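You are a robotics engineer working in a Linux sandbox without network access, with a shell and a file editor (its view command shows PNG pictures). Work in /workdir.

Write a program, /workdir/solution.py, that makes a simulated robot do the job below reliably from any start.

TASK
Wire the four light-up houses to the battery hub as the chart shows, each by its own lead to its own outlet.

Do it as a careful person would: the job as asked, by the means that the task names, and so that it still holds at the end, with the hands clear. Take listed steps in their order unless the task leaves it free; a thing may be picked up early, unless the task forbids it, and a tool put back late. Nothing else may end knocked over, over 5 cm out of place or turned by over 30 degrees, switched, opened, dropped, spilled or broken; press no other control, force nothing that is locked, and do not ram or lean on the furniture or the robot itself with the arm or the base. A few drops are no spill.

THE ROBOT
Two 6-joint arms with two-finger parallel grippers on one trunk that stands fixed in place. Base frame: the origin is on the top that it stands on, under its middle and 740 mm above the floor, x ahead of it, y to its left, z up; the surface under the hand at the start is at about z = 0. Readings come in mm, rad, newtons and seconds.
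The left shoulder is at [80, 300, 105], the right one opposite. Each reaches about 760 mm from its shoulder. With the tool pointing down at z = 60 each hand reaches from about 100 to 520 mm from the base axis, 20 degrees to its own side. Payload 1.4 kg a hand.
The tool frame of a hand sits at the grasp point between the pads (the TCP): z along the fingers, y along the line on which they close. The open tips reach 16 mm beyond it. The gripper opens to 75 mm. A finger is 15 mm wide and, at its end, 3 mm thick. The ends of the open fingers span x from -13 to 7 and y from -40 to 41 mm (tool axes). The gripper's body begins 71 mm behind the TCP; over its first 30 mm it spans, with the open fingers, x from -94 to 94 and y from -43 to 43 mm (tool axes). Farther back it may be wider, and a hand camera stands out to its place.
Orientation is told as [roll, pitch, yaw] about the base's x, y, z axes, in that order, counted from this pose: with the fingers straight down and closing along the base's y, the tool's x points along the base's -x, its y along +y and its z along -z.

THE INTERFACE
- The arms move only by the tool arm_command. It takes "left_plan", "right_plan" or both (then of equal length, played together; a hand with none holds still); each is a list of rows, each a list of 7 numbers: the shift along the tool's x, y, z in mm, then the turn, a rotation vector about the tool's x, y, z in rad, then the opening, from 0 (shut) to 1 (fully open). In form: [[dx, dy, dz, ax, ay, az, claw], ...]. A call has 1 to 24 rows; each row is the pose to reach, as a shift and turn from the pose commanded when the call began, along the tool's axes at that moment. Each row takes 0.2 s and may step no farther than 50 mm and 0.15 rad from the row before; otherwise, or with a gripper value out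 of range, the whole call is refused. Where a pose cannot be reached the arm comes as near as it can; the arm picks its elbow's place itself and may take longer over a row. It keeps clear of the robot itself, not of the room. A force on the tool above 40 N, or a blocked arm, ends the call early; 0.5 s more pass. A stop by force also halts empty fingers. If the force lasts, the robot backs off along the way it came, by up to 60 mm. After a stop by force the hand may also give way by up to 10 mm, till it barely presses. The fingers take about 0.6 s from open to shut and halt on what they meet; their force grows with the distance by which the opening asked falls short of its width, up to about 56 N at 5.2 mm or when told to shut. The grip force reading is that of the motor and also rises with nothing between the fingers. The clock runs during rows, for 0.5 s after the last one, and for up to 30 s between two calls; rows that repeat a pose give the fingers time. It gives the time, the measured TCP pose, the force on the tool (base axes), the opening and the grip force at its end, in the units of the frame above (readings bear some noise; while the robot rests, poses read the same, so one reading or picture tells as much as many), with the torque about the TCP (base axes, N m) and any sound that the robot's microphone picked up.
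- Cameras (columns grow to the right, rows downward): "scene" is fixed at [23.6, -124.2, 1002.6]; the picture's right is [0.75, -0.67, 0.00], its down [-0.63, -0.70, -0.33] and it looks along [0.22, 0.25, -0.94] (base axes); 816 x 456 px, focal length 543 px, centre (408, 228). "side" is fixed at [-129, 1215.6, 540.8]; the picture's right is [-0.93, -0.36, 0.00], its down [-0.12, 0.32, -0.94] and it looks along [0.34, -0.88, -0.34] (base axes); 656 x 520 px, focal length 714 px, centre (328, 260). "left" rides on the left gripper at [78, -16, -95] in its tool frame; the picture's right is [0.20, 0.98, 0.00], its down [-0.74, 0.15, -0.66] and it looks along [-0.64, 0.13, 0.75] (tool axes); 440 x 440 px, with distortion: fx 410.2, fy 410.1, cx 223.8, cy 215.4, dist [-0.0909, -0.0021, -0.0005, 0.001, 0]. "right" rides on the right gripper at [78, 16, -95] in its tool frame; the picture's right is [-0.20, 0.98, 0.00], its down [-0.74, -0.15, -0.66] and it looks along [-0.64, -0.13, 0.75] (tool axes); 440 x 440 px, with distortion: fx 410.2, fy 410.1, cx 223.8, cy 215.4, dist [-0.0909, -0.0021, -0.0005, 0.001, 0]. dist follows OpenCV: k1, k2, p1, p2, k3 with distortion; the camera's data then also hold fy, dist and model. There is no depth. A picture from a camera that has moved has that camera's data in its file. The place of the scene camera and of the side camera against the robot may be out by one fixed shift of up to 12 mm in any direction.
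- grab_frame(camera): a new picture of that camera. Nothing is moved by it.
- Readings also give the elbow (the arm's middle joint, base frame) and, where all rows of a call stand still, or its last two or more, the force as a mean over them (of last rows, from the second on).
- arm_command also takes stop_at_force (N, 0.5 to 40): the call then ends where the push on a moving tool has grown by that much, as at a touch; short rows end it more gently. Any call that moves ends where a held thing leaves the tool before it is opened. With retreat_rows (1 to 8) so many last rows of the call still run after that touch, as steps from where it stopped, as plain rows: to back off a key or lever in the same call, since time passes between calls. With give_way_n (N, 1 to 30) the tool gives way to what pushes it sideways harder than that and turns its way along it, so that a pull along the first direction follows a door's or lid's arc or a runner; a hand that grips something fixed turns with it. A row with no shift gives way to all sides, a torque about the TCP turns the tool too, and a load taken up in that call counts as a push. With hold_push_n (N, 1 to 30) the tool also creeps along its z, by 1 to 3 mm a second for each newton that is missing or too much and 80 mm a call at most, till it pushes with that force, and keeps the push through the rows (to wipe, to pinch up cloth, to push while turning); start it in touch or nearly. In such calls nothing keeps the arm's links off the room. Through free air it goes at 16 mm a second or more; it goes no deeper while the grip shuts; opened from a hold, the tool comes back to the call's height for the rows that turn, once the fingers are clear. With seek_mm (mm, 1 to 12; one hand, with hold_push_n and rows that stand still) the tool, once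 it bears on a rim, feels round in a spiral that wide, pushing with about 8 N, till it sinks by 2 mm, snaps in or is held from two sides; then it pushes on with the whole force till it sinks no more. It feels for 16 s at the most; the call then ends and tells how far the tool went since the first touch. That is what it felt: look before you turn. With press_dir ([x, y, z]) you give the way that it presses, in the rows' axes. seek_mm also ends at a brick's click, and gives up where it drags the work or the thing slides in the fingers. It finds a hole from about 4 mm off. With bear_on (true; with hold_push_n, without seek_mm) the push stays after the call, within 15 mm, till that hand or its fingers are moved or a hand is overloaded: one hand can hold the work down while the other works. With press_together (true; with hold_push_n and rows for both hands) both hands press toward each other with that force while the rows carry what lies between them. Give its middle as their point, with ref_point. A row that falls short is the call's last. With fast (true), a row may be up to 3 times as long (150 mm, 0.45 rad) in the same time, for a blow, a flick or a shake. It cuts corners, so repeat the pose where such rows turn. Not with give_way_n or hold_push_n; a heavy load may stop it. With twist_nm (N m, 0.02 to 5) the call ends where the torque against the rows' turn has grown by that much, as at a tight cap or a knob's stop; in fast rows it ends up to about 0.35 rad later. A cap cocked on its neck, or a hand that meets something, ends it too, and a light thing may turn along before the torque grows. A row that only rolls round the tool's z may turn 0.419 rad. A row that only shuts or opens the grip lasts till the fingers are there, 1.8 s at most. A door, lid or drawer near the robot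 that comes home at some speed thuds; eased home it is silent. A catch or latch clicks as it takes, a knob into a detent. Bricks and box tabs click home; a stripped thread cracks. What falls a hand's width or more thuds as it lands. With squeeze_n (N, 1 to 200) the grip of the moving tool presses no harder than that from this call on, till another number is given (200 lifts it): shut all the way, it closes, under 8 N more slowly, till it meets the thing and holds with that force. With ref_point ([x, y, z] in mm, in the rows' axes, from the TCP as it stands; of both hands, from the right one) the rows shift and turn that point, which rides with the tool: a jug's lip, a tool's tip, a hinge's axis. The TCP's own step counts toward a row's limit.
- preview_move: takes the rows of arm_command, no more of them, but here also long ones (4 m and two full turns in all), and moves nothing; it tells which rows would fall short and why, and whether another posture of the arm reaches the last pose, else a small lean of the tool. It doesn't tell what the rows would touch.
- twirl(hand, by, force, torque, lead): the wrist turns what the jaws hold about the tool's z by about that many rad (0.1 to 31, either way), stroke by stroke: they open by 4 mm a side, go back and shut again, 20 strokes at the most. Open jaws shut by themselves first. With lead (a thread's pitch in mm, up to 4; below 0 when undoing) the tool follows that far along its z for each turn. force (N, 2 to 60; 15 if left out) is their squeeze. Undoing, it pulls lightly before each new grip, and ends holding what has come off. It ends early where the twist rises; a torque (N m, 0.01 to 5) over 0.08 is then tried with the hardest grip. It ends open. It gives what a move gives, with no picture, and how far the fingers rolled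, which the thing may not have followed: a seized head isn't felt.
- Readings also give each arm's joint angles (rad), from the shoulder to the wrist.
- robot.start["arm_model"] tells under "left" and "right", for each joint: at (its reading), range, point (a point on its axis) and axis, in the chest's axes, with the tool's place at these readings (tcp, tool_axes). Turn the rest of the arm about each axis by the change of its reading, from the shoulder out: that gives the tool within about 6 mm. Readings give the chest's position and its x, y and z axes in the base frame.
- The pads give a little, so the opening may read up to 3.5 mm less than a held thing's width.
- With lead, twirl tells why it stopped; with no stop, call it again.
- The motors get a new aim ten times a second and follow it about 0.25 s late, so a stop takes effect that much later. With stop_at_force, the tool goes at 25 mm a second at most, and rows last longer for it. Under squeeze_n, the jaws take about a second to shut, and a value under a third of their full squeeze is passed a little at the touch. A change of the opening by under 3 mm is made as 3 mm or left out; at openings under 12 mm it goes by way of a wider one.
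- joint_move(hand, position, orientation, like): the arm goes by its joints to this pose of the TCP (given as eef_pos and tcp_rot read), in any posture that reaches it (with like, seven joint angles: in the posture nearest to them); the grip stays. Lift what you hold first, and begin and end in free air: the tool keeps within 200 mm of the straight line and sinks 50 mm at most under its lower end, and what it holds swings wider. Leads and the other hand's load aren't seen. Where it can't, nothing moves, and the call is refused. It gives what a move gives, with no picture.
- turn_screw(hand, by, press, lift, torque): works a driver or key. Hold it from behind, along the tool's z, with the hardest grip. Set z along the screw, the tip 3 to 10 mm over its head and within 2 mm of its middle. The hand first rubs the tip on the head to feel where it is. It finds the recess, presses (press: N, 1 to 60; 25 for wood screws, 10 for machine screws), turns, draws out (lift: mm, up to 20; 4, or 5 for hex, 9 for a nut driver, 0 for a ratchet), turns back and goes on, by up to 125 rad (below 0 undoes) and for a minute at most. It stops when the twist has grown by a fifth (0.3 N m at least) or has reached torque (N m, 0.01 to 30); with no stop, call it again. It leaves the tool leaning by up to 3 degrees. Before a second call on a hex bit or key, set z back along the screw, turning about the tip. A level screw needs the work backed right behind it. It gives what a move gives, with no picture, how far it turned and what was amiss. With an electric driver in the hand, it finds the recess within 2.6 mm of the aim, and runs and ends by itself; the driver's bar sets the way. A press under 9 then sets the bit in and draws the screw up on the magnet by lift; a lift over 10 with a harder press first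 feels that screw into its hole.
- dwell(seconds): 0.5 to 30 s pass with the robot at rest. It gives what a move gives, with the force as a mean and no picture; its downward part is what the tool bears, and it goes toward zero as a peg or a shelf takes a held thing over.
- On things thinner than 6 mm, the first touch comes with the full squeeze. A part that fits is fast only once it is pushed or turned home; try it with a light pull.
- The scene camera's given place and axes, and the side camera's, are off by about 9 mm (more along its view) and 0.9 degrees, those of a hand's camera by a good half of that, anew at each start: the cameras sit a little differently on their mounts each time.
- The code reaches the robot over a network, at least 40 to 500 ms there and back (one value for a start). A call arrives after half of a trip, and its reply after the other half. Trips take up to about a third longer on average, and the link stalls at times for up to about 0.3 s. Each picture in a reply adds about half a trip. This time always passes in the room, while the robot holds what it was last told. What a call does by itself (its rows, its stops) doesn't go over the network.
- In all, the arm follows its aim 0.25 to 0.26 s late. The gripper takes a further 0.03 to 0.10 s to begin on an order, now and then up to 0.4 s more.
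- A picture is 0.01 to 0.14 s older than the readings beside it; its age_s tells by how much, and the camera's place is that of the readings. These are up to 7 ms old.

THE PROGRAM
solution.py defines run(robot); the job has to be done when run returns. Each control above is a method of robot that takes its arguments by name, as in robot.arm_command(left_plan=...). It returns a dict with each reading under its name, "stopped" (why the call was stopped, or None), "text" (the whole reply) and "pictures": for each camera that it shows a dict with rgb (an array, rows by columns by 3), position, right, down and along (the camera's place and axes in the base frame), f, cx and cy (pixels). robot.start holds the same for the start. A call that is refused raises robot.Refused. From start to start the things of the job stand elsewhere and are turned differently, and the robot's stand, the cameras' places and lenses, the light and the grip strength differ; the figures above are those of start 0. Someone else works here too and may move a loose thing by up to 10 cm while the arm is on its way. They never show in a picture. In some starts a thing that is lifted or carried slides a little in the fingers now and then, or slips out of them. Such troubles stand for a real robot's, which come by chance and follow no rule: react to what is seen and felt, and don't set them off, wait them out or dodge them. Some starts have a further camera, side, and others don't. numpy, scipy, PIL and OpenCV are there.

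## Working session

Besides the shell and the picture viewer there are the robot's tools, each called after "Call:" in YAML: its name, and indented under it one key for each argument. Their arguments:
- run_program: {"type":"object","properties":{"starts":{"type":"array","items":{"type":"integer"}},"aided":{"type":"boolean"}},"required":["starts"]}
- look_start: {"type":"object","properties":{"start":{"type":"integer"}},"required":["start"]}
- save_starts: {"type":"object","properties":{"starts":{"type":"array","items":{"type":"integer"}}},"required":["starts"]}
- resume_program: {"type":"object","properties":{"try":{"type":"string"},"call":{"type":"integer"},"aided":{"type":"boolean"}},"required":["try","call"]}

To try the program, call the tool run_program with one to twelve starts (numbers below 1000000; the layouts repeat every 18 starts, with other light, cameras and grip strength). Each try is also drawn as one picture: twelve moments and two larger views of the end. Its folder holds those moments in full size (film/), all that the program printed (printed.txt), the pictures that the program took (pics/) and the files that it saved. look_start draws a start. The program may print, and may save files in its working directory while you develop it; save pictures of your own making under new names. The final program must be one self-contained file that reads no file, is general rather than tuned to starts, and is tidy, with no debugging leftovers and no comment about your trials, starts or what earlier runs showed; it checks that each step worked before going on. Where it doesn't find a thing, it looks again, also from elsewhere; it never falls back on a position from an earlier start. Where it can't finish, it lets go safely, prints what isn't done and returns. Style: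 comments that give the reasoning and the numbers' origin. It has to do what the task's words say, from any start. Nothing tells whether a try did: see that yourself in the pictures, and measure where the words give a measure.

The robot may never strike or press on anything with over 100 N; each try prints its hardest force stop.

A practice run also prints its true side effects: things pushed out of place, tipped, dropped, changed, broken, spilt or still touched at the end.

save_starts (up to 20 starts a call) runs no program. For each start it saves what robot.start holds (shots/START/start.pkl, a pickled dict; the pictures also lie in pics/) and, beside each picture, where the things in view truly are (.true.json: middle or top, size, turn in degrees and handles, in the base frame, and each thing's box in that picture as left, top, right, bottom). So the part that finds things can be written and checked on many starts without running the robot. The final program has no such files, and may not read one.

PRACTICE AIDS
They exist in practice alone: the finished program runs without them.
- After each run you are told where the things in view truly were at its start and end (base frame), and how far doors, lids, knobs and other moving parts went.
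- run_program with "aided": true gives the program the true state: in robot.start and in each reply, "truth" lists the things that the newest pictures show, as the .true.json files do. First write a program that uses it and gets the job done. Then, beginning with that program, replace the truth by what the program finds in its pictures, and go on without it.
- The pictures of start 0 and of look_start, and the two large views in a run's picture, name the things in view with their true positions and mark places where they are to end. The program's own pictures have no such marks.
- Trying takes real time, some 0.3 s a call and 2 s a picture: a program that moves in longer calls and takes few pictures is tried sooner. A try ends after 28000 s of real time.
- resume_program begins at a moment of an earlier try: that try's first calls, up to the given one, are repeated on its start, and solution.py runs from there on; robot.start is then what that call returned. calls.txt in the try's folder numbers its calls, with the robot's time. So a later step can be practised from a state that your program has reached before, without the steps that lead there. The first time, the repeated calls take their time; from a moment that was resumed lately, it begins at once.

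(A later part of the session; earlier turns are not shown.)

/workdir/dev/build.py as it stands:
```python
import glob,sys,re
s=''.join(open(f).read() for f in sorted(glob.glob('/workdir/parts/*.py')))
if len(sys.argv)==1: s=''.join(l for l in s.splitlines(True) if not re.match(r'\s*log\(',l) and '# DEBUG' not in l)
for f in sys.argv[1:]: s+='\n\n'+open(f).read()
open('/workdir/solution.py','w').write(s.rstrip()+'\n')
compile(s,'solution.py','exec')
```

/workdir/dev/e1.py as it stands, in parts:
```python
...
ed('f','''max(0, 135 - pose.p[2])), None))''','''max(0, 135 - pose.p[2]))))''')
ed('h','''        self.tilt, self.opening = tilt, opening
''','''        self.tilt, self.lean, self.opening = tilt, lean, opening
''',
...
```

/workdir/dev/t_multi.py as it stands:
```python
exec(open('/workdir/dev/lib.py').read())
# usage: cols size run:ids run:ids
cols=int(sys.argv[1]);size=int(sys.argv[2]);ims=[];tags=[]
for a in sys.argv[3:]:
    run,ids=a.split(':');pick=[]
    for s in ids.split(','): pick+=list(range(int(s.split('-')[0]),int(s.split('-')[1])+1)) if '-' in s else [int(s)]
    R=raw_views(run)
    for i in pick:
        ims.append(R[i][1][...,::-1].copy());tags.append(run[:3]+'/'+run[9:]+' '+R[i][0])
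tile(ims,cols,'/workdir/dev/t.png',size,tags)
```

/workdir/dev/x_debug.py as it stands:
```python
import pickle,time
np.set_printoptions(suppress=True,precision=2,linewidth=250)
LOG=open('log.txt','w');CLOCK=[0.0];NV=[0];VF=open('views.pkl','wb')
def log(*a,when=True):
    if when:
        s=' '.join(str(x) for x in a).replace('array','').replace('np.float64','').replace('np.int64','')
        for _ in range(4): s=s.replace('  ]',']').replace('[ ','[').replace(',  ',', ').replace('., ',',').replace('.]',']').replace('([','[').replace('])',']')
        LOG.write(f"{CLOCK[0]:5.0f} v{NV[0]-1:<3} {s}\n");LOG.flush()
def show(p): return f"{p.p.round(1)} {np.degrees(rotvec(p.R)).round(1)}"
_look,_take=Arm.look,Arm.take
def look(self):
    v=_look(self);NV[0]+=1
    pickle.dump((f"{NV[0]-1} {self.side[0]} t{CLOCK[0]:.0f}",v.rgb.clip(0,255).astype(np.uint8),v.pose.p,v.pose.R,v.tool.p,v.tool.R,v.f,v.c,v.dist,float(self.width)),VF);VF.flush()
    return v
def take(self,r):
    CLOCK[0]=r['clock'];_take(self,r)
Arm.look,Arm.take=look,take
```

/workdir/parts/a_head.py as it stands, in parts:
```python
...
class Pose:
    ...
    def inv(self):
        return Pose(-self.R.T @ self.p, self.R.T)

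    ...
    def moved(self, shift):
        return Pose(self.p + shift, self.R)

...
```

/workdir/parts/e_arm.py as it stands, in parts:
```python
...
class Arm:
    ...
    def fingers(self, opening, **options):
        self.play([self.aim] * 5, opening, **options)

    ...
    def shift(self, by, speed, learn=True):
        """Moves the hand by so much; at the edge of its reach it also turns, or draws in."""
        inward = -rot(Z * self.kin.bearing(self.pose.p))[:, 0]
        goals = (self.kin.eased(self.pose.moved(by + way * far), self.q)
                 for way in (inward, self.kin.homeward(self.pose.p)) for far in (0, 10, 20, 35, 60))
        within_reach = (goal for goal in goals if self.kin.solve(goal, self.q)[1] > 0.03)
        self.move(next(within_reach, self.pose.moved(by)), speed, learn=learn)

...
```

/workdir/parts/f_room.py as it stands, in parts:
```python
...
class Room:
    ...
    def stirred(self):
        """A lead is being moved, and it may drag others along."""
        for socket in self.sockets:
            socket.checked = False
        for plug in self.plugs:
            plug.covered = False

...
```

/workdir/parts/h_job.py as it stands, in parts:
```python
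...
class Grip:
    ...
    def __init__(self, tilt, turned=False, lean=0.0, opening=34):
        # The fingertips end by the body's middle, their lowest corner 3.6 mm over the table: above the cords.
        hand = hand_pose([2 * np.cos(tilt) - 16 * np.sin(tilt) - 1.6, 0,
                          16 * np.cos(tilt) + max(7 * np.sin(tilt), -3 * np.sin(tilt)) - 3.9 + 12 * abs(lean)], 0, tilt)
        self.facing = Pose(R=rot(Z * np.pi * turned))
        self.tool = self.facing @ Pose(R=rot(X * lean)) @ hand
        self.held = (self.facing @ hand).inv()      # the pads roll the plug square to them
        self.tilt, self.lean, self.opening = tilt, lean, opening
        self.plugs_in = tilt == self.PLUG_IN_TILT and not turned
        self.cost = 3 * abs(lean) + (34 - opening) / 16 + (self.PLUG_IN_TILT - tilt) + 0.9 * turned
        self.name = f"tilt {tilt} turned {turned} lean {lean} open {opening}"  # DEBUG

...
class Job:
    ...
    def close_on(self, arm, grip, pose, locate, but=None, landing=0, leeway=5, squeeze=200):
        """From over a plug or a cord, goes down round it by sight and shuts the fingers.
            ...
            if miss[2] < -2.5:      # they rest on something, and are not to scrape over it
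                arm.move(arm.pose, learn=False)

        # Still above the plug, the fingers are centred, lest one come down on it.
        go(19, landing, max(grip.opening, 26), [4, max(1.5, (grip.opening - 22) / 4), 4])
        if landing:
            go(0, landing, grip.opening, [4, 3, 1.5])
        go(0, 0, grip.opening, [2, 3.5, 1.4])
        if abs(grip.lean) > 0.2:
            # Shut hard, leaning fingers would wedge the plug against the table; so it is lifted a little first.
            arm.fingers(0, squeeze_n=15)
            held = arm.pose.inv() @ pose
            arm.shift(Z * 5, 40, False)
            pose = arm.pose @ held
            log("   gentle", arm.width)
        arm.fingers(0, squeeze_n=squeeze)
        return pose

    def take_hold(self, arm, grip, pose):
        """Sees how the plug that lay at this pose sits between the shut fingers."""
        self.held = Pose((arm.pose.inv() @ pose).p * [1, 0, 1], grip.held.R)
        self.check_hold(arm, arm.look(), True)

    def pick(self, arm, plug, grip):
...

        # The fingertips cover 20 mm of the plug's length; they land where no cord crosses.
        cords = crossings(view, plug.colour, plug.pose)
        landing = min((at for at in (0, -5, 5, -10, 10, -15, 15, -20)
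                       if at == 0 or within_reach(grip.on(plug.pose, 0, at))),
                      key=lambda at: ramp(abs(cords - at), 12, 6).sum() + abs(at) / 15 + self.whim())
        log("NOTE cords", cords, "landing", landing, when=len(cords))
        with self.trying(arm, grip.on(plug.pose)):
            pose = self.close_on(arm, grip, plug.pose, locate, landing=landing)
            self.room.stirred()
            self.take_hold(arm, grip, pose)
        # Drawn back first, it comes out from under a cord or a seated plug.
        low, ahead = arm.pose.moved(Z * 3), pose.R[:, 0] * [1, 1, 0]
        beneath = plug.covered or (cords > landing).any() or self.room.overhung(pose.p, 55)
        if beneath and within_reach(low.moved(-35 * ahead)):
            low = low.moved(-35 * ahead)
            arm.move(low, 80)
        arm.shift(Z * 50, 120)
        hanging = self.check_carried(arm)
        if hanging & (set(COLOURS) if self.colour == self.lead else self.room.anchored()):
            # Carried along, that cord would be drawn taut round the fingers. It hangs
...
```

Call:
run_program:
  starts: [56,59,64,65,66,67,68,69]

```text
start 56: the program ran to its end; ended at 1114 s after 635 calls; force stops 1, the hardest at 40 N; side effects: none; picture: runs/032_start56/film.png
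truly, at the start (base frame, mm): yellow lead middle [158.0, -63.0, 2.0]; yellow plug middle [178.0, 84.0, 8.0], turned -109.0 degrees; yellow plug middle [215.0, 56.0, 8.0], turned -88.0 degrees; white lead middle [370.0, 280.0, 3.0]; white plug middle [306.0, 155.0, 8.0], turned -119.0 degrees; white plug middle [352.0, 148.0, 8.0], turned -108.0 degrees; red lead middle [298.0, -97.0, 2.0]; red plug middle [326.0, 48.0, 8.0], turned -104.0 degrees; red plug middle [363.0, 18.0, 8.0], turned -120.0 degrees; blue lead middle [372.0, 378.0, 2.0]; blue plug middle [340.0, 234.0, 8.0], turned -99.0 degrees; blue plug middle [385.0, 247.0, 8.0], turned -102.0 degrees; tall turned pedestal middle [405.0, -305.0, 36.0], turned 0.0 degrees; short turned pedestal middle [330.0, -315.0, 26.0], turned 0.0 degrees; lamp post middle [490.0, -298.0, 41.0], turned 0.0 degrees; gold deer middle [410.0, -392.0, 28.0], turned -95.0 degrees
truly, at the end (base frame, mm): yellow lead middle [307.0, 274.0, 10.0]; yellow plug middle [411.0, 450.0, 32.0], turned 54.0 degrees; yellow plug middle [411.0, 110.0, 32.0], turned -61.0 degrees; white lead middle [344.0, 176.0, 13.0]; white plug middle [411.0, 350.0, 32.0], turned 139.0 degrees; white plug middle [411.0, 30.0, 32.0], turned 114.0 degrees; red lead middle [312.0, 124.0, 15.0]; red plug middle [411.0, -10.0, 32.0], turned 66.0 degrees; red plug middle [411.0, 250.0, 32.0], turned 45.0 degrees; blue lead middle [347.0, 14.0, 15.0]; blue plug middle [411.0, 70.0, 32.0], turned -143.0 degrees; blue plug middle [411.0, -160.0, 32.0], turned -176.0 degrees; checked village house middle [250.0, -482.0, 53.0], turned -91.0 degrees; gingham village house middle [322.0, -482.0, 53.0], turned -94.0 degrees; short turned pedestal middle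 [330.0, -392.0, 26.0], turned 0.0 degrees; snow roof middle [252.0, -345.0, 24.0], turned -87.0 degrees
blue lead: outlet 2 to the house at y = -164
red lead: outlet 4 to the house at y = 247
white lead: outlet 3 to the house at y = 348
yellow lead: outlet 1 to the house at y = 449
setback: the left arm was held up: stopped in row 1 (left hand): the force on the tool passed its limit at 40 N (the readings are from after the stop); the commanded pose is now the measured one
setback: the white plug is no longer where it was
setback: the red plug is no longer where it was
setback: the red plug is no longer where it was
all eight plugs are home

start 59: the program ran to its end; ended at 970 s after 649 calls; force stops 0; side effects: none; picture: runs/032_start59/film.png
truly, at the start (base frame, mm): yellow lead middle [283.0, -59.0, 2.0]; yellow plug middle [321.0, 83.0, 8.0], turned -117.0 degrees; yellow plug middle [355.0, 51.0, 8.0], turned -95.0 degrees; white lead middle [350.0, 310.0, 2.0]; white plug middle [308.0, 169.0, 8.0], turned -112.0 degrees; white plug middle [354.0, 178.0, 8.0], turned -95.0 degrees; red lead middle [348.0, -256.0, 2.0]; red plug middle [335.0, -119.0, 8.0], turned -96.0 degrees; red plug middle [381.0, -130.0, 8.0], turned -89.0 degrees; blue lead middle [236.0, 222.0, 2.0]; blue plug middle [151.0, 101.0, 8.0], turned -120.0 degrees; blue plug middle [198.0, 96.0, 8.0], turned -123.0 degrees; tall turned pedestal middle [405.0, -355.0, 36.0], turned 0.0 degrees; lamp post middle [490.0, -348.0, 41.0], turned 0.0 degrees; short turned pedestal middle [330.0, -365.0, 26.0], turned 0.0 degrees; gold deer middle [410.0, -442.0, 28.0], turned -95.0 degrees
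truly, at the end (base frame, mm): yellow lead middle [341.0, 231.0, 23.0]; yellow plug middle [411.0, 60.0, 32.0], turned -64.0 degrees; yellow plug middle [411.0, 400.0, 32.0], turned 38.0 degrees; white lead middle [304.0, 140.0, 10.0]; white plug middle [411.0, -20.0, 32.0], turned -100.0 degrees; white plug middle [411.0, 300.0, 32.0], turned 151.0 degrees; red lead middle [296.0, 74.0, 10.0]; red plug middle [411.0, 200.0, 32.0], turned 61.0 degrees; red plug middle [411.0, -60.0, 32.0], turned -89.0 degrees; blue lead middle [307.0, -95.0, 11.0]; blue plug middle [411.0, 20.0, 32.0], turned 177.0 degrees; blue plug middle [411.0, -210.0, 31.0], turned -168.0 degrees; checked village house middle [250.0, -532.0, 53.0], turned -91.0 degrees; gingham village house middle [322.0, -532.0, 53.0], turned -94.0 degrees; short turned pedestal middle [330.0, -442.0, 26.0], turned 0.0 degrees; short turned pedestal middle [330.0, -365.0, 26.0], turned 0.0 degrees
blue lead: outlet 2 to the house at y = -206
red lead: outlet 4 to the house at y = 205
white lead: outlet 3 to the house at y = 305
yellow lead: outlet 1 to the house at y = 406
setback: the yellow plug is no longer where it was
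setback: a cord holds the right hand back
setback: the red lead lies over its own plug
setback: the fingers missed the red cord
setback: the red lead lies over its own plug
setback: the blue plug is no longer where it was
setback: the fingers do not get down by the blue lead
all eight plugs are home

start 64: the program ran to its end; ended at 1574 s after 903 calls; force stops 0; side effects: none; picture: runs/032_start64/film.png
truly, at the start (base frame, mm): yellow lead middle [261.0, -269.0, 6.0]; yellow plug middle [245.0, -133.0, 8.0], turned -55.0 degrees; yellow plug middle [291.0, -137.0, 8.0], turned -85.0 degrees; white lead middle [238.0, 194.0, 4.0]; white plug middle [243.0, 49.0, 8.0], turned -80.0 degrees; white plug middle [283.0, 73.0, 8.0], turned -80.0 degrees; red lead middle [375.0, -136.0, 2.0]; red plug middle [339.0, -1.0, 8.0], turned -70.0 degrees; red plug middle [386.0, 0.0, 8.0], turned -66.0 degrees; blue lead middle [285.0, 323.0, 2.0]; blue plug middle [217.0, 192.0, 8.0], turned -111.0 degrees; blue plug middle [264.0, 193.0, 8.0], turned 73.0 degrees; tall turned pedestal middle [405.0, -355.0, 36.0], turned 0.0 degrees; lamp post middle [490.0, -348.0, 41.0], turned 0.0 degrees; short turned pedestal middle [330.0, -365.0, 26.0], turned 0.0 degrees; gold deer middle [410.0, -442.0, 28.0], turned -95.0 degrees
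truly, at the end (base frame, mm): yellow lead middle [318.0, 219.0, 15.0]; yellow plug middle [411.0, 60.0, 32.0], turned -74.0 degrees; yellow plug middle [411.0, 400.0, 32.0], turned 20.0 degrees; white lead middle [354.0, 118.0, 35.0]; white plug middle [411.0, -19.0, 32.0], turned -92.0 degrees; white plug middle [411.0, 300.0, 32.0], turned -89.0 degrees; red lead middle [345.0, 59.0, 30.0]; red plug middle [411.0, -60.0, 32.0], turned -75.0 degrees; red plug middle [410.0, 199.0, 32.0], turned 28.0 degrees; blue lead middle [359.0, -31.0, 24.0]; blue plug middle [411.0, 20.0, 32.0], turned -92.0 degrees; blue plug middle [411.0, -210.0, 32.0], turned 107.0 degrees; checked village house middle [250.0, -532.0, 53.0], turned -91.0 degrees; gingham village house middle [322.0, -532.0, 53.0], turned -94.0 degrees; short turned pedestal middle [330.0, -442.0, 26.0], turned 0.0 degrees; snow roof middle [252.0, -395.0, 24.0], turned -87.0 degrees
blue lead: outlet 2 to the house at y = -214
red lead: outlet 4 to the house at y = 196
white lead: outlet 3 to the house at y = 298
yellow lead: outlet 1 to the house at y = 402
setback: another cord hangs on the blue plug
setback: the red plug is no longer where it was
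setback: a cord holds the right hand back
setback: the red plug is not held well: the fingers are 19.4 mm apart
setback: a cord holds the right hand back
setback: another cord hangs on the blue plug
setback: another cord hangs on the blue plug
setback: the blue plug is no longer where it was
setback: another cord hangs on the blue plug
setback: the blue plug needs another grip
setback: another cord hangs on the blue plug
setback: the blue plug is no longer where it was
setback: a cord holds the left hand back
all eight plugs are home

start 65: the program ran to its end; ended at 981 s after 689 calls; force stops 0; side effects: none; picture: runs/032_start65/film.png
truly, at the start (base frame, mm): yellow lead middle [172.0, -168.0, 2.0]; yellow plug middle [206.0, -25.0, 8.0], turned -115.0 degrees; yellow plug middle [241.0, -56.0, 8.0], turned -94.0 degrees; white lead middle [331.0, 233.0, 2.0]; white plug middle [253.0, 115.0, 8.0], turned -125.0 degrees; white plug middle [298.0, 102.0, 8.0], turned -132.0 degrees; red lead middle [393.0, -182.0, 2.0]; red plug middle [342.0, -43.0, 8.0], turned -73.0 degrees; red plug middle [389.0, -51.0, 8.0], turned -89.0 degrees; blue lead middle [357.0, 312.0, 3.0]; blue plug middle [318.0, 180.0, 8.0], turned 100.0 degrees; blue plug middle [365.0, 176.0, 8.0], turned 106.0 degrees; tall turned pedestal middle [405.0, -306.0, 36.0], turned 0.0 degrees; short turned pedestal middle [330.0, -315.0, 26.0], turned 0.0 degrees; lamp post middle [490.0, -298.0, 41.0], turned 0.0 degrees; gold deer middle [410.0, -392.0, 28.0], turned -95.0 degrees
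truly, at the end (base frame, mm): yellow lead middle [314.0, 261.0, 15.0]; yellow plug middle [411.0, 450.0, 32.0], turned 64.0 degrees; yellow plug middle [411.0, 110.0, 32.0], turned -61.0 degrees; white lead middle [328.0, 194.0, 10.0]; white plug middle [411.0, 30.0, 32.0], turned -97.0 degrees; white plug middle [411.0, 350.0, 32.0], turned 123.0 degrees; red lead middle [310.0, 161.0, 14.0]; red plug middle [411.0, 250.0, 32.0], turned -16.0 degrees; red plug middle [411.0, -10.0, 32.0], turned -76.0 degrees; blue lead middle [287.0, -33.0, 11.0]; blue plug middle [411.0, -160.0, 32.0], turned 114.0 degrees; blue plug middle [411.0, 70.0, 32.0], turned -50.0 degrees; checked village house middle [250.0, -482.0, 53.0], turned -91.0 degrees; gingham village house middle [322.0, -482.0, 53.0], turned -94.0 degrees; short turned pedestal middle [330.0, -392.0, 26.0], turned 0.0 degrees; snow roof middle [252.0, -345.0, 24.0], turned -87.0 degrees
blue lead: outlet 2 to the house at y = -159
red lead: outlet 4 to the house at y = 252
white lead: outlet 3 to the house at y = 353
yellow lead: outlet 1 to the house at y = 453
setback: the blue lead lies over its own plug
setback: the blue lead lies over its own plug
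all eight plugs are home

start 66: the program ran to its end; ended at 1246 s after 697 calls; force stops 0; side effects: none; picture: runs/032_start66/film.png
truly, at the start (base frame, mm): yellow lead middle [228.0, -152.0, 2.0]; yellow plug middle [243.0, -5.0, 8.0], turned -108.0 degrees; yellow plug middle [282.0, -32.0, 8.0], turned -86.0 degrees; white lead middle [356.0, 332.0, 2.0]; white plug middle [320.0, 189.0, 8.0], turned -109.0 degrees; white plug middle [366.0, 200.0, 8.0], turned -93.0 degrees; red lead middle [322.0, -105.0, 2.0]; red plug middle [340.0, 41.0, 8.0], turned -100.0 degrees; red plug middle [378.0, 14.0, 8.0], turned -116.0 degrees; blue lead middle [235.0, 281.0, 2.0]; blue plug middle [155.0, 158.0, 8.0], turned -118.0 degrees; blue plug middle [201.0, 154.0, 8.0], turned -121.0 degrees; tall turned pedestal middle [405.0, -355.0, 36.0], turned 0.0 degrees; lamp post middle [490.0, -348.0, 41.0], turned 0.0 degrees; short turned pedestal middle [330.0, -365.0, 26.0], turned 0.0 degrees; gold deer middle [410.0, -442.0, 28.0], turned -95.0 degrees
truly, at the end (base frame, mm): yellow lead middle [327.0, 199.0, 17.0]; yellow plug middle [411.0, 400.0, 32.0], turned 82.0 degrees; yellow plug middle [411.0, 60.0, 32.0], turned -66.0 degrees; white lead middle [302.0, 143.0, 10.0]; white plug middle [411.0, -20.0, 32.0], turned -162.0 degrees; white plug middle [411.0, 300.0, 32.0], turned -130.0 degrees; red lead middle [311.0, 39.0, 13.0]; red plug middle [411.0, 200.0, 32.0], turned 73.0 degrees; red plug middle [411.0, -60.0, 32.0], turned -61.0 degrees; blue lead middle [333.0, -40.0, 19.0]; blue plug middle [411.0, 20.0, 32.0], turned -114.0 degrees; blue plug middle [411.0, -210.0, 32.0], turned 125.0 degrees; checked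 village house middle [250.0, -532.0, 53.0], turned -91.0 degrees; gingham village house middle [322.0, -532.0, 53.0], turned -94.0 degrees; snow roof middle [252.0, -395.0, 24.0], turned -87.0 degrees; short turned pedestal middle [330.0, -442.0, 26.0], turned 0.0 degrees
blue lead: outlet 2 to the house at y = -212
red lead: outlet 4 to the house at y = 198
white lead: outlet 3 to the house at y = 298
yellow lead: outlet 1 to the house at y = 401
setback: the blue plug is not held well: the fingers are 19.4 mm apart
setback: the blue plug is not held well: the fingers are 19.8 mm apart
setback: the blue plug is not held well: the fingers are 19.4 mm apart
all eight plugs are home

start 67: the program ran to its end; ended at 767 s after 548 calls; force stops 0; side effects: none; picture: runs/032_start67/film.png
truly, at the start (base frame, mm): yellow lead middle [190.0, -245.0, 5.0]; yellow plug middle [198.0, -94.0, 8.0], turned -98.0 degrees; yellow plug middle [209.0, -127.0, 8.0], turned -10.0 degrees; white lead middle [328.0, 181.0, 3.0]; white plug middle [252.0, 62.0, 8.0], turned -127.0 degrees; white plug middle [297.0, 49.0, 8.0], turned -125.0 degrees; red lead middle [236.0, -187.0, 3.0]; red plug middle [290.0, -57.0, 8.0], turned -145.0 degrees; red plug middle [327.0, -86.0, 8.0], turned 119.0 degrees; blue lead middle [304.0, 272.0, 2.0]; blue plug middle [204.0, 164.0, 8.0], turned -127.0 degrees; blue plug middle [249.0, 152.0, 8.0], turned -131.0 degrees; tall turned pedestal middle [405.0, -355.0, 36.0], turned 0.0 degrees; lamp post middle [490.0, -348.0, 41.0], turned 0.0 degrees; short turned pedestal middle [330.0, -365.0, 26.0], turned 0.0 degrees; gold deer middle [410.0, -442.0, 28.0], turned -95.0 degrees
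truly, at the end (base frame, mm): yellow lead middle [330.0, 230.0, 24.0]; yellow plug middle [411.0, 400.0, 32.0], turned 172.0 degrees; yellow plug middle [411.0, 60.0, 32.0], turned -91.0 degrees; white lead middle [344.0, 155.0, 14.0]; white plug middle [411.0, -20.0, 32.0], turned -100.0 degrees; white plug middle [411.0, 300.0, 32.0], turned 130.0 degrees; red lead middle [315.0, 32.0, 14.0]; red plug middle [411.0, 200.0, 32.0], turned -83.0 degrees; red plug middle [411.0, -60.0, 32.0], turned -45.0 degrees; blue lead middle [348.0, -39.0, 23.0]; blue plug middle [411.0, -210.0, 32.0], turned 128.0 degrees; blue plug middle [411.0, 20.0, 32.0], turned -77.0 degrees; checked village house middle [250.0, -532.0, 53.0], turned -91.0 degrees; gingham village house middle [322.0, -532.0, 53.0], turned -94.0 degrees; snow roof middle [252.0, -395.0, 24.0], turned -87.0 degrees; short turned pedestal middle [330.0, -442.0, 26.0], turned 0.0 degrees
blue lead: outlet 2 to the house at y = -211
red lead: outlet 4 to the house at y = 199
white lead: outlet 3 to the house at y = 299
yellow lead: outlet 1 to the house at y = 399
setback: no clear way for the left hand
setback: the red plug needs another grip
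setback: the yellow plug is no longer where it was
setback: the yellow plug is no longer where it was
all eight plugs are home

start 68: the program ran to its end; ended at 991 s after 700 calls; force stops 0; side effects: none; picture: runs/032_start68/film.png
truly, at the start (base frame, mm): yellow lead middle [181.0, 209.0, 2.0]; yellow plug middle [234.0, 347.0, 8.0], turned -123.0 degrees; yellow plug middle [265.0, 311.0, 8.0], turned -101.0 degrees; white lead middle [374.0, 521.0, 2.0]; white plug middle [317.0, 394.0, 8.0], turned -120.0 degrees; white plug middle [363.0, 386.0, 8.0], turned -126.0 degrees; red lead middle [285.0, 66.0, 2.0]; red plug middle [313.0, 211.0, 8.0], turned -104.0 degrees; red plug middle [349.0, 182.0, 8.0], turned -120.0 degrees; blue lead middle [150.0, 563.0, 2.0]; blue plug middle [190.0, 421.0, 8.0], turned -69.0 degrees; blue plug middle [224.0, 454.0, 8.0], turned -72.0 degrees; gingham village house middle [322.0, -232.0, 53.0], turned -94.0 degrees; street board middle [463.0, -400.0, 16.0], turned -90.0 degrees; checked village house middle [250.0, -232.0, 53.0], turned -91.0 degrees; gold deer middle [410.0, -142.0, 28.0], turned -95.0 degrees
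truly, at the end (base frame, mm): yellow lead middle [309.0, 521.0, 14.0]; yellow plug middle [411.0, 700.0, 32.0], turned 58.0 degrees; yellow plug middle [411.0, 360.0, 32.0], turned 48.0 degrees; white lead middle [336.0, 463.0, 16.0]; white plug middle [411.0, 600.0, 32.0], turned -138.0 degrees; white plug middle [411.0, 280.0, 32.0], turned 110.0 degrees; red lead middle [307.0, 393.0, 25.0]; red plug middle [411.0, 500.0, 32.0], turned 72.0 degrees; red plug middle [411.0, 240.0, 32.0], turned 28.0 degrees; blue lead middle [318.0, 253.0, 20.0]; blue plug middle [411.0, 320.0, 32.0], turned -58.0 degrees; blue plug middle [411.0, 90.0, 32.0], turned -135.0 degrees; green brush tree middle [250.0, -450.0, 43.0], turned -90.0 degrees; picket fence middle [255.0, -523.0, 19.0], turned -86.0 degrees; green brush tree middle [325.0, -448.0, 43.0], turned -90.0 degrees; picket fence middle [325.0, -518.0, 19.0], turned -93.0 degrees
blue lead: outlet 2 to the house at y = 79
red lead: outlet 4 to the house at y = 492
white lead: outlet 3 to the house at y = 592
yellow lead: outlet 1 to the house at y = 691
setback: the white plug is no longer where it was
setback: the white plug needs another grip
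setback: the white lead lies over its own plug
setback: the yellow plug is no longer where it was
setback: the blue plug is no longer where it was
setback: the blue plug needs another grip
setback: the blue plug is not held well: the fingers are 1.1 mm apart
setback: the red plug is no longer where it was
setback: another cord hangs on the blue plug
setback: the blue plug is no longer where it was
all eight plugs are home

start 69: the program ran to its end; ended at 1022 s after 526 calls; force stops 0; side effects: none; picture: runs/032_start69/film.png
truly, at the start (base frame, mm): yellow lead middle [165.0, -121.0, 2.0]; yellow plug middle [194.0, 24.0, 8.0], turned -113.0 degrees; yellow plug middle [230.0, -6.0, 8.0], turned -92.0 degrees; white lead middle [324.0, 324.0, 4.0]; white plug middle [322.0, 172.0, 8.0], turned 8.0 degrees; white plug middle [376.0, 204.0, 8.0], turned -36.0 degrees; red lead middle [287.0, -198.0, 2.0]; red plug middle [363.0, -71.0, 8.0], turned -123.0 degrees; red plug middle [387.0, -111.0, 8.0], turned -140.0 degrees; blue lead middle [277.0, 240.0, 3.0]; blue plug middle [247.0, 95.0, 8.0], turned -151.0 degrees; blue plug middle [292.0, 110.0, 8.0], turned -161.0 degrees; tall turned pedestal middle [405.0, -355.0, 36.0], turned 0.0 degrees; lamp post middle [490.0, -348.0, 41.0], turned 0.0 degrees; short turned pedestal middle [330.0, -365.0, 26.0], turned 0.0 degrees; gold deer middle [410.0, -442.0, 28.0], turned -95.0 degrees
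truly, at the end (base frame, mm): yellow lead middle [313.0, 234.0, 18.0]; yellow plug middle [411.0, 400.0, 32.0], turned 58.0 degrees; yellow plug middle [411.0, 60.0, 32.0], turned 41.0 degrees; white lead middle [339.0, 109.0, 28.0]; white plug middle [411.0, -20.0, 32.0], turned 104.0 degrees; white plug middle [411.0, 299.0, 32.0], turned -127.0 degrees; red lead middle [332.0, 55.0, 27.0]; red plug middle [411.0, -60.0, 32.0], turned 38.0 degrees; red plug middle [411.0, 199.0, 32.0], turned 67.0 degrees; blue lead middle [347.0, -60.0, 39.0]; blue plug middle [411.0, 20.0, 32.0], turned -96.0 degrees; blue plug middle [411.0, -210.0, 32.0], turned 134.0 degrees; checked village house middle [250.0, -532.0, 53.0], turned -91.0 degrees; gingham village house middle [322.0, -532.0, 53.0], turned -94.0 degrees; snow roof middle [252.0, -395.0, 24.0], turned -87.0 degrees; short turned pedestal middle [330.0, -442.0, 26.0], turned 0.0 degrees
blue lead: outlet 2 to the house at y = -205
red lead: outlet 4 to the house at y = 204
white lead: outlet 3 to the house at y = 304
yellow lead: outlet 1 to the house at y = 405
setback: the yellow lead lies over its own plug
setback: the blue plug is no longer where it was
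all eight plugs are home
```

```bash
cd /workdir && cp -r parts old/parts_032 && cp solution.py old/sol_032.py; grep -B16 -A3 "passed its limit" runs/032_start56/log.txt | cut -c1-140; echo; grep -h "gentle\|cornered" runs/032_*/log.txt | cut -c1-100; grep -B3 "not held" runs/032_start66/log.txt | cut -c1-120; grep "CHOOSE\|not held" runs/032_start66/log.txt | grep -B1 "not held" | cut -c1-130
```

```text
  390 v70      hold [1.   0.1 -1.4] [1.3 -0.3  1.3] w 13.9 known 0.97 best 0.96 92
  390 v70    lay at [200.  140.    7.5] 103
  396 v70    travel right 3 legs to [207. 107.  62] miss [0.2 -2.1 -1.1]
  396 v71     note yellow [[188,84, 9], 63, 0.78, 84)]
  396 v71     note blue [[267,86, 5], -44, 0.79, 78)]
  400 v71    laid high by [-0.6 -1.7  1.7]
  405 v72     note yellow [[203,129,10], 90, 0.96, 78)]
  405 v72     note blue [[267,84, 8], -46, 0.74, 44)]
  405 v72  CHOOSE blue [267.  84.   8] -46 left tilt 0.5 turned False lean 0 open 34 None 4.3
  417 v72    travel right 2 legs to [250. -470.  200] miss [0.6 -0.2  0.4]
  424 v72    travel left 2 legs to [251. 100.  64] miss [-0.   1.5 -0.7]
  424 v73     note blue [[266,79,10], -46, 0.97, 62)]
  427 v74       fit [266.6  77.5  10.6] -46 0.97 71
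  427 v74     down 19 0 miss [-0.2  2.2  0.7] [0.3 -0.2 -0.2]
  430 v75       fit [266.7  78.4  10.9] -46 0.96 76
  430 v75     down 0 0 miss [-0.5  1.5  0.1] [0.3 -0.4  0.3]
  432 v75  SETBACK the left arm was held up: stopped in row 1 (left hand): the force on the tool passed its limit at 40 N (the readings are 
  440 v75    travel left 1 legs to [253. 107. 139] miss [-0.9 -0.5 -2. ]
  440 v76   hunt blue [260.   80.    7.5] True
  440 v76     note red [[159,-35, 6], 83, 0.97, 47)]

  460 v88     gentle 14.5
 1180 v246    gentle 14.4
  283 v69     gentle 15.0
  357 v90     gentle 14.1
  632 v164    gentle 2.5
  878 v181    down 19 0 miss [2.3 -0.8  2.8] [-0.1 -0.6  0.2]
  880 v182      fit [189.8 -63.8  14.8] -69 0.9 86
  880 v182    down 0 0 miss [-0.5 -0.6  0.8] [-0.2 -0.2 -0.1]
  883 v183 SETBACK the blue plug is not held well: the fingers are 19.4 mm apart
--
  918 v188    down 0.0 -5 miss [-0.4  2.  -0.3] [0.   0.1 -0.2]
  920 v189      fit [189.6 -63.2  12.3] -70 0.87 113
  920 v189    down 0 0 miss [-1.7  2.5 -0.6] [0.  -0.1 -0.5]
  923 v190 SETBACK the blue plug is not held well: the fingers are 19.8 mm apart
--
  951 v193    down 19 0 miss [-2.2 -1.5  0.8] [0.2  0.1 -0.2]
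  953 v194      fit [187.9 -63.4  14.5] -70 0.98 122
  953 v194    down 0 0 miss [-1.6 -0.4  0.4] [-0.2 -0.1  0. ]
  956 v195 SETBACK the blue plug is not held well: the fingers are 19.4 mm apart
  870 v179 CHOOSE blue [191. -65.  12] -70 left tilt 0.5 turned False lean 0 open 34 None 4.5
  883 v183 SETBACK the blue plug is not held well: the fingers are 19.4 mm apart
  892 v184 CHOOSE blue [193. -63.  14] -69 right tilt 0.1 turned True lean 0 open 34 None 6.0
  923 v190 SETBACK the blue plug is not held well: the fingers are 19.8 mm apart
  933 v191 CHOOSE blue [191. -59.   4] -73 left tilt 0.1 turned False lean 0 open 34 None 6.9
  956 v195 SETBACK the blue plug is not held well: the fingers are 19.4 mm apart
```

```bash
cd /workdir && python3 dev/t_multi.py 4 330 032_start56:73,75,76 032_start66:180,182,183,190,195; grep -h -B2 "not held well" runs/0{25,27,28,30,31,32}_*/log.txt | grep "fit\|not held" | awk '{$1="";$2="";print}' | paste - - | cut -c1-130 | sed 's/SETBACK the//; s/plug is not held well: the fingers are//'
```

```text
  fit [136.9 130.4 10. ] 168 0.62 97	   blue  19.6 mm apart
  fit [384.2 193. 9.2] -44 0.52 76	   red  19.4 mm apart
  fit [241.7 312.3 15.2] -122 1.0 134	   yellow  19.2 mm apart
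  fit [173.1 -14.3 10.7] 134 0.94 72	   blue  19.0 mm apart
  fit [301.6 426.3 12.6] 159 0.94 90	   yellow  20.3 mm apart
  fit [235.2 16.3 12.8] -47 0.91 84	   yellow  19.0 mm apart
  fit [228.4 9.6 13.5] 32 0.81 80	   yellow  18.7 mm apart
  fit [272. -32.9 14.2] 4 0.86 86	   red  19.4 mm apart
  fit [189.8 -63.8 14.8] -69 0.9 86	   blue  19.4 mm apart
  fit [189.6 -63.2 12.3] -70 0.87 113	   blue  19.8 mm apart
  fit [187.9 -63.4 14.5] -70 0.98 122	   blue  19.4 mm apart
   blue  1.1 mm apart	
```

View /workdir/dev/t.png

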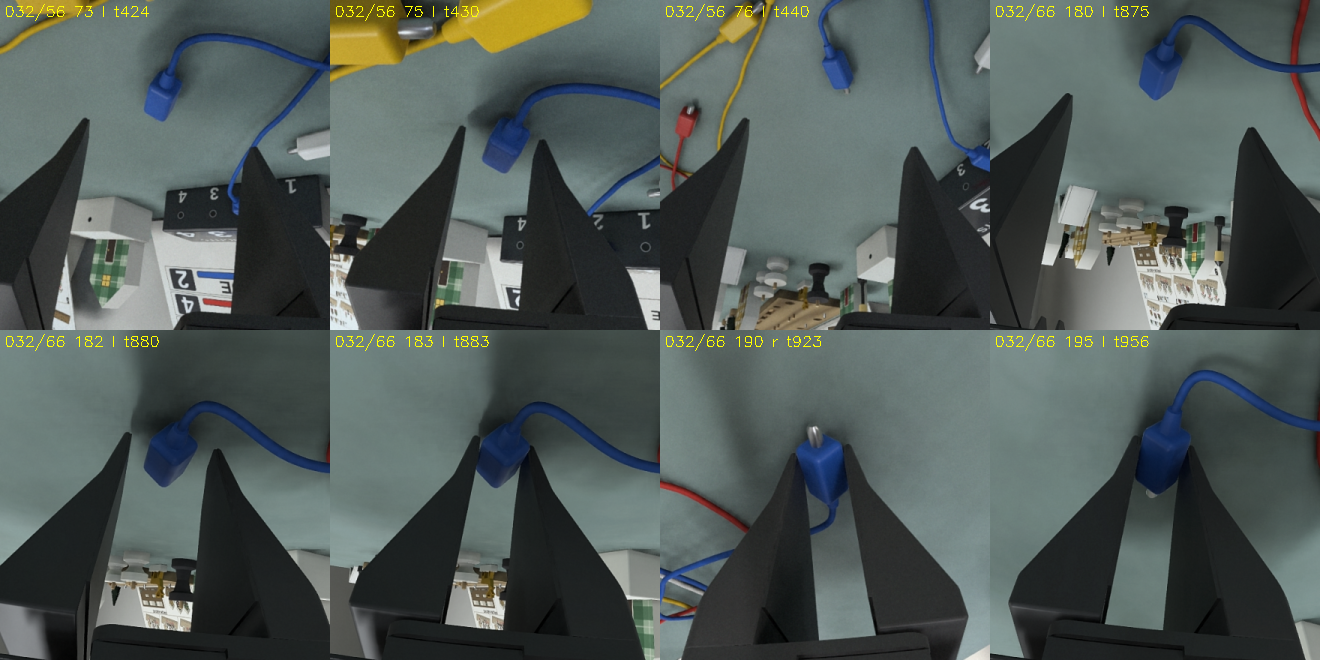

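```bash
cd /workdir && cat > dev/e5.py <<'E'
import sys;sys.path.insert(0,'/workdir/dev');from ed import ed
ed('h',('''        if abs(grip.lean) > 0.2:''','''        arm.fingers(0, squeeze_n=squeeze)'''),'',
'''        self.tilt, self.lean, self.opening = tilt, lean, opening
''','''        self.tilt, self.opening = tilt, opening
''',
'''            pose = self.close_on(arm, grip, plug.pose, locate, landing=landing)
            self.room.stirred()
            self.take_hold(arm, grip, pose)
''','''            # A hard squeeze may wedge a rolled plug against the table, so it is lifted off that first.
            pose = self.close_on(arm, grip, plug.pose, locate, landing=landing, squeeze=15)
            self.room.stirred()
            held = arm.pose.inv() @ pose
            log("   gentle", arm.width)
            arm.shift(Z * 4, 40, False)
            arm.fingers(0, squeeze_n=200)
            self.take_hold(arm, grip, arm.pose @ held)
''',
'''        low, ahead = arm.pose.moved(Z * 3), pose.R''','''        low, ahead = arm.pose, pose.R''')
E
python3 dev/e5.py && python3 dev/lint.py x && python3 dev/build.py dev/x_debug.py
```

```text
attr never read set()
2211 lines; >120: 0 max 120
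```

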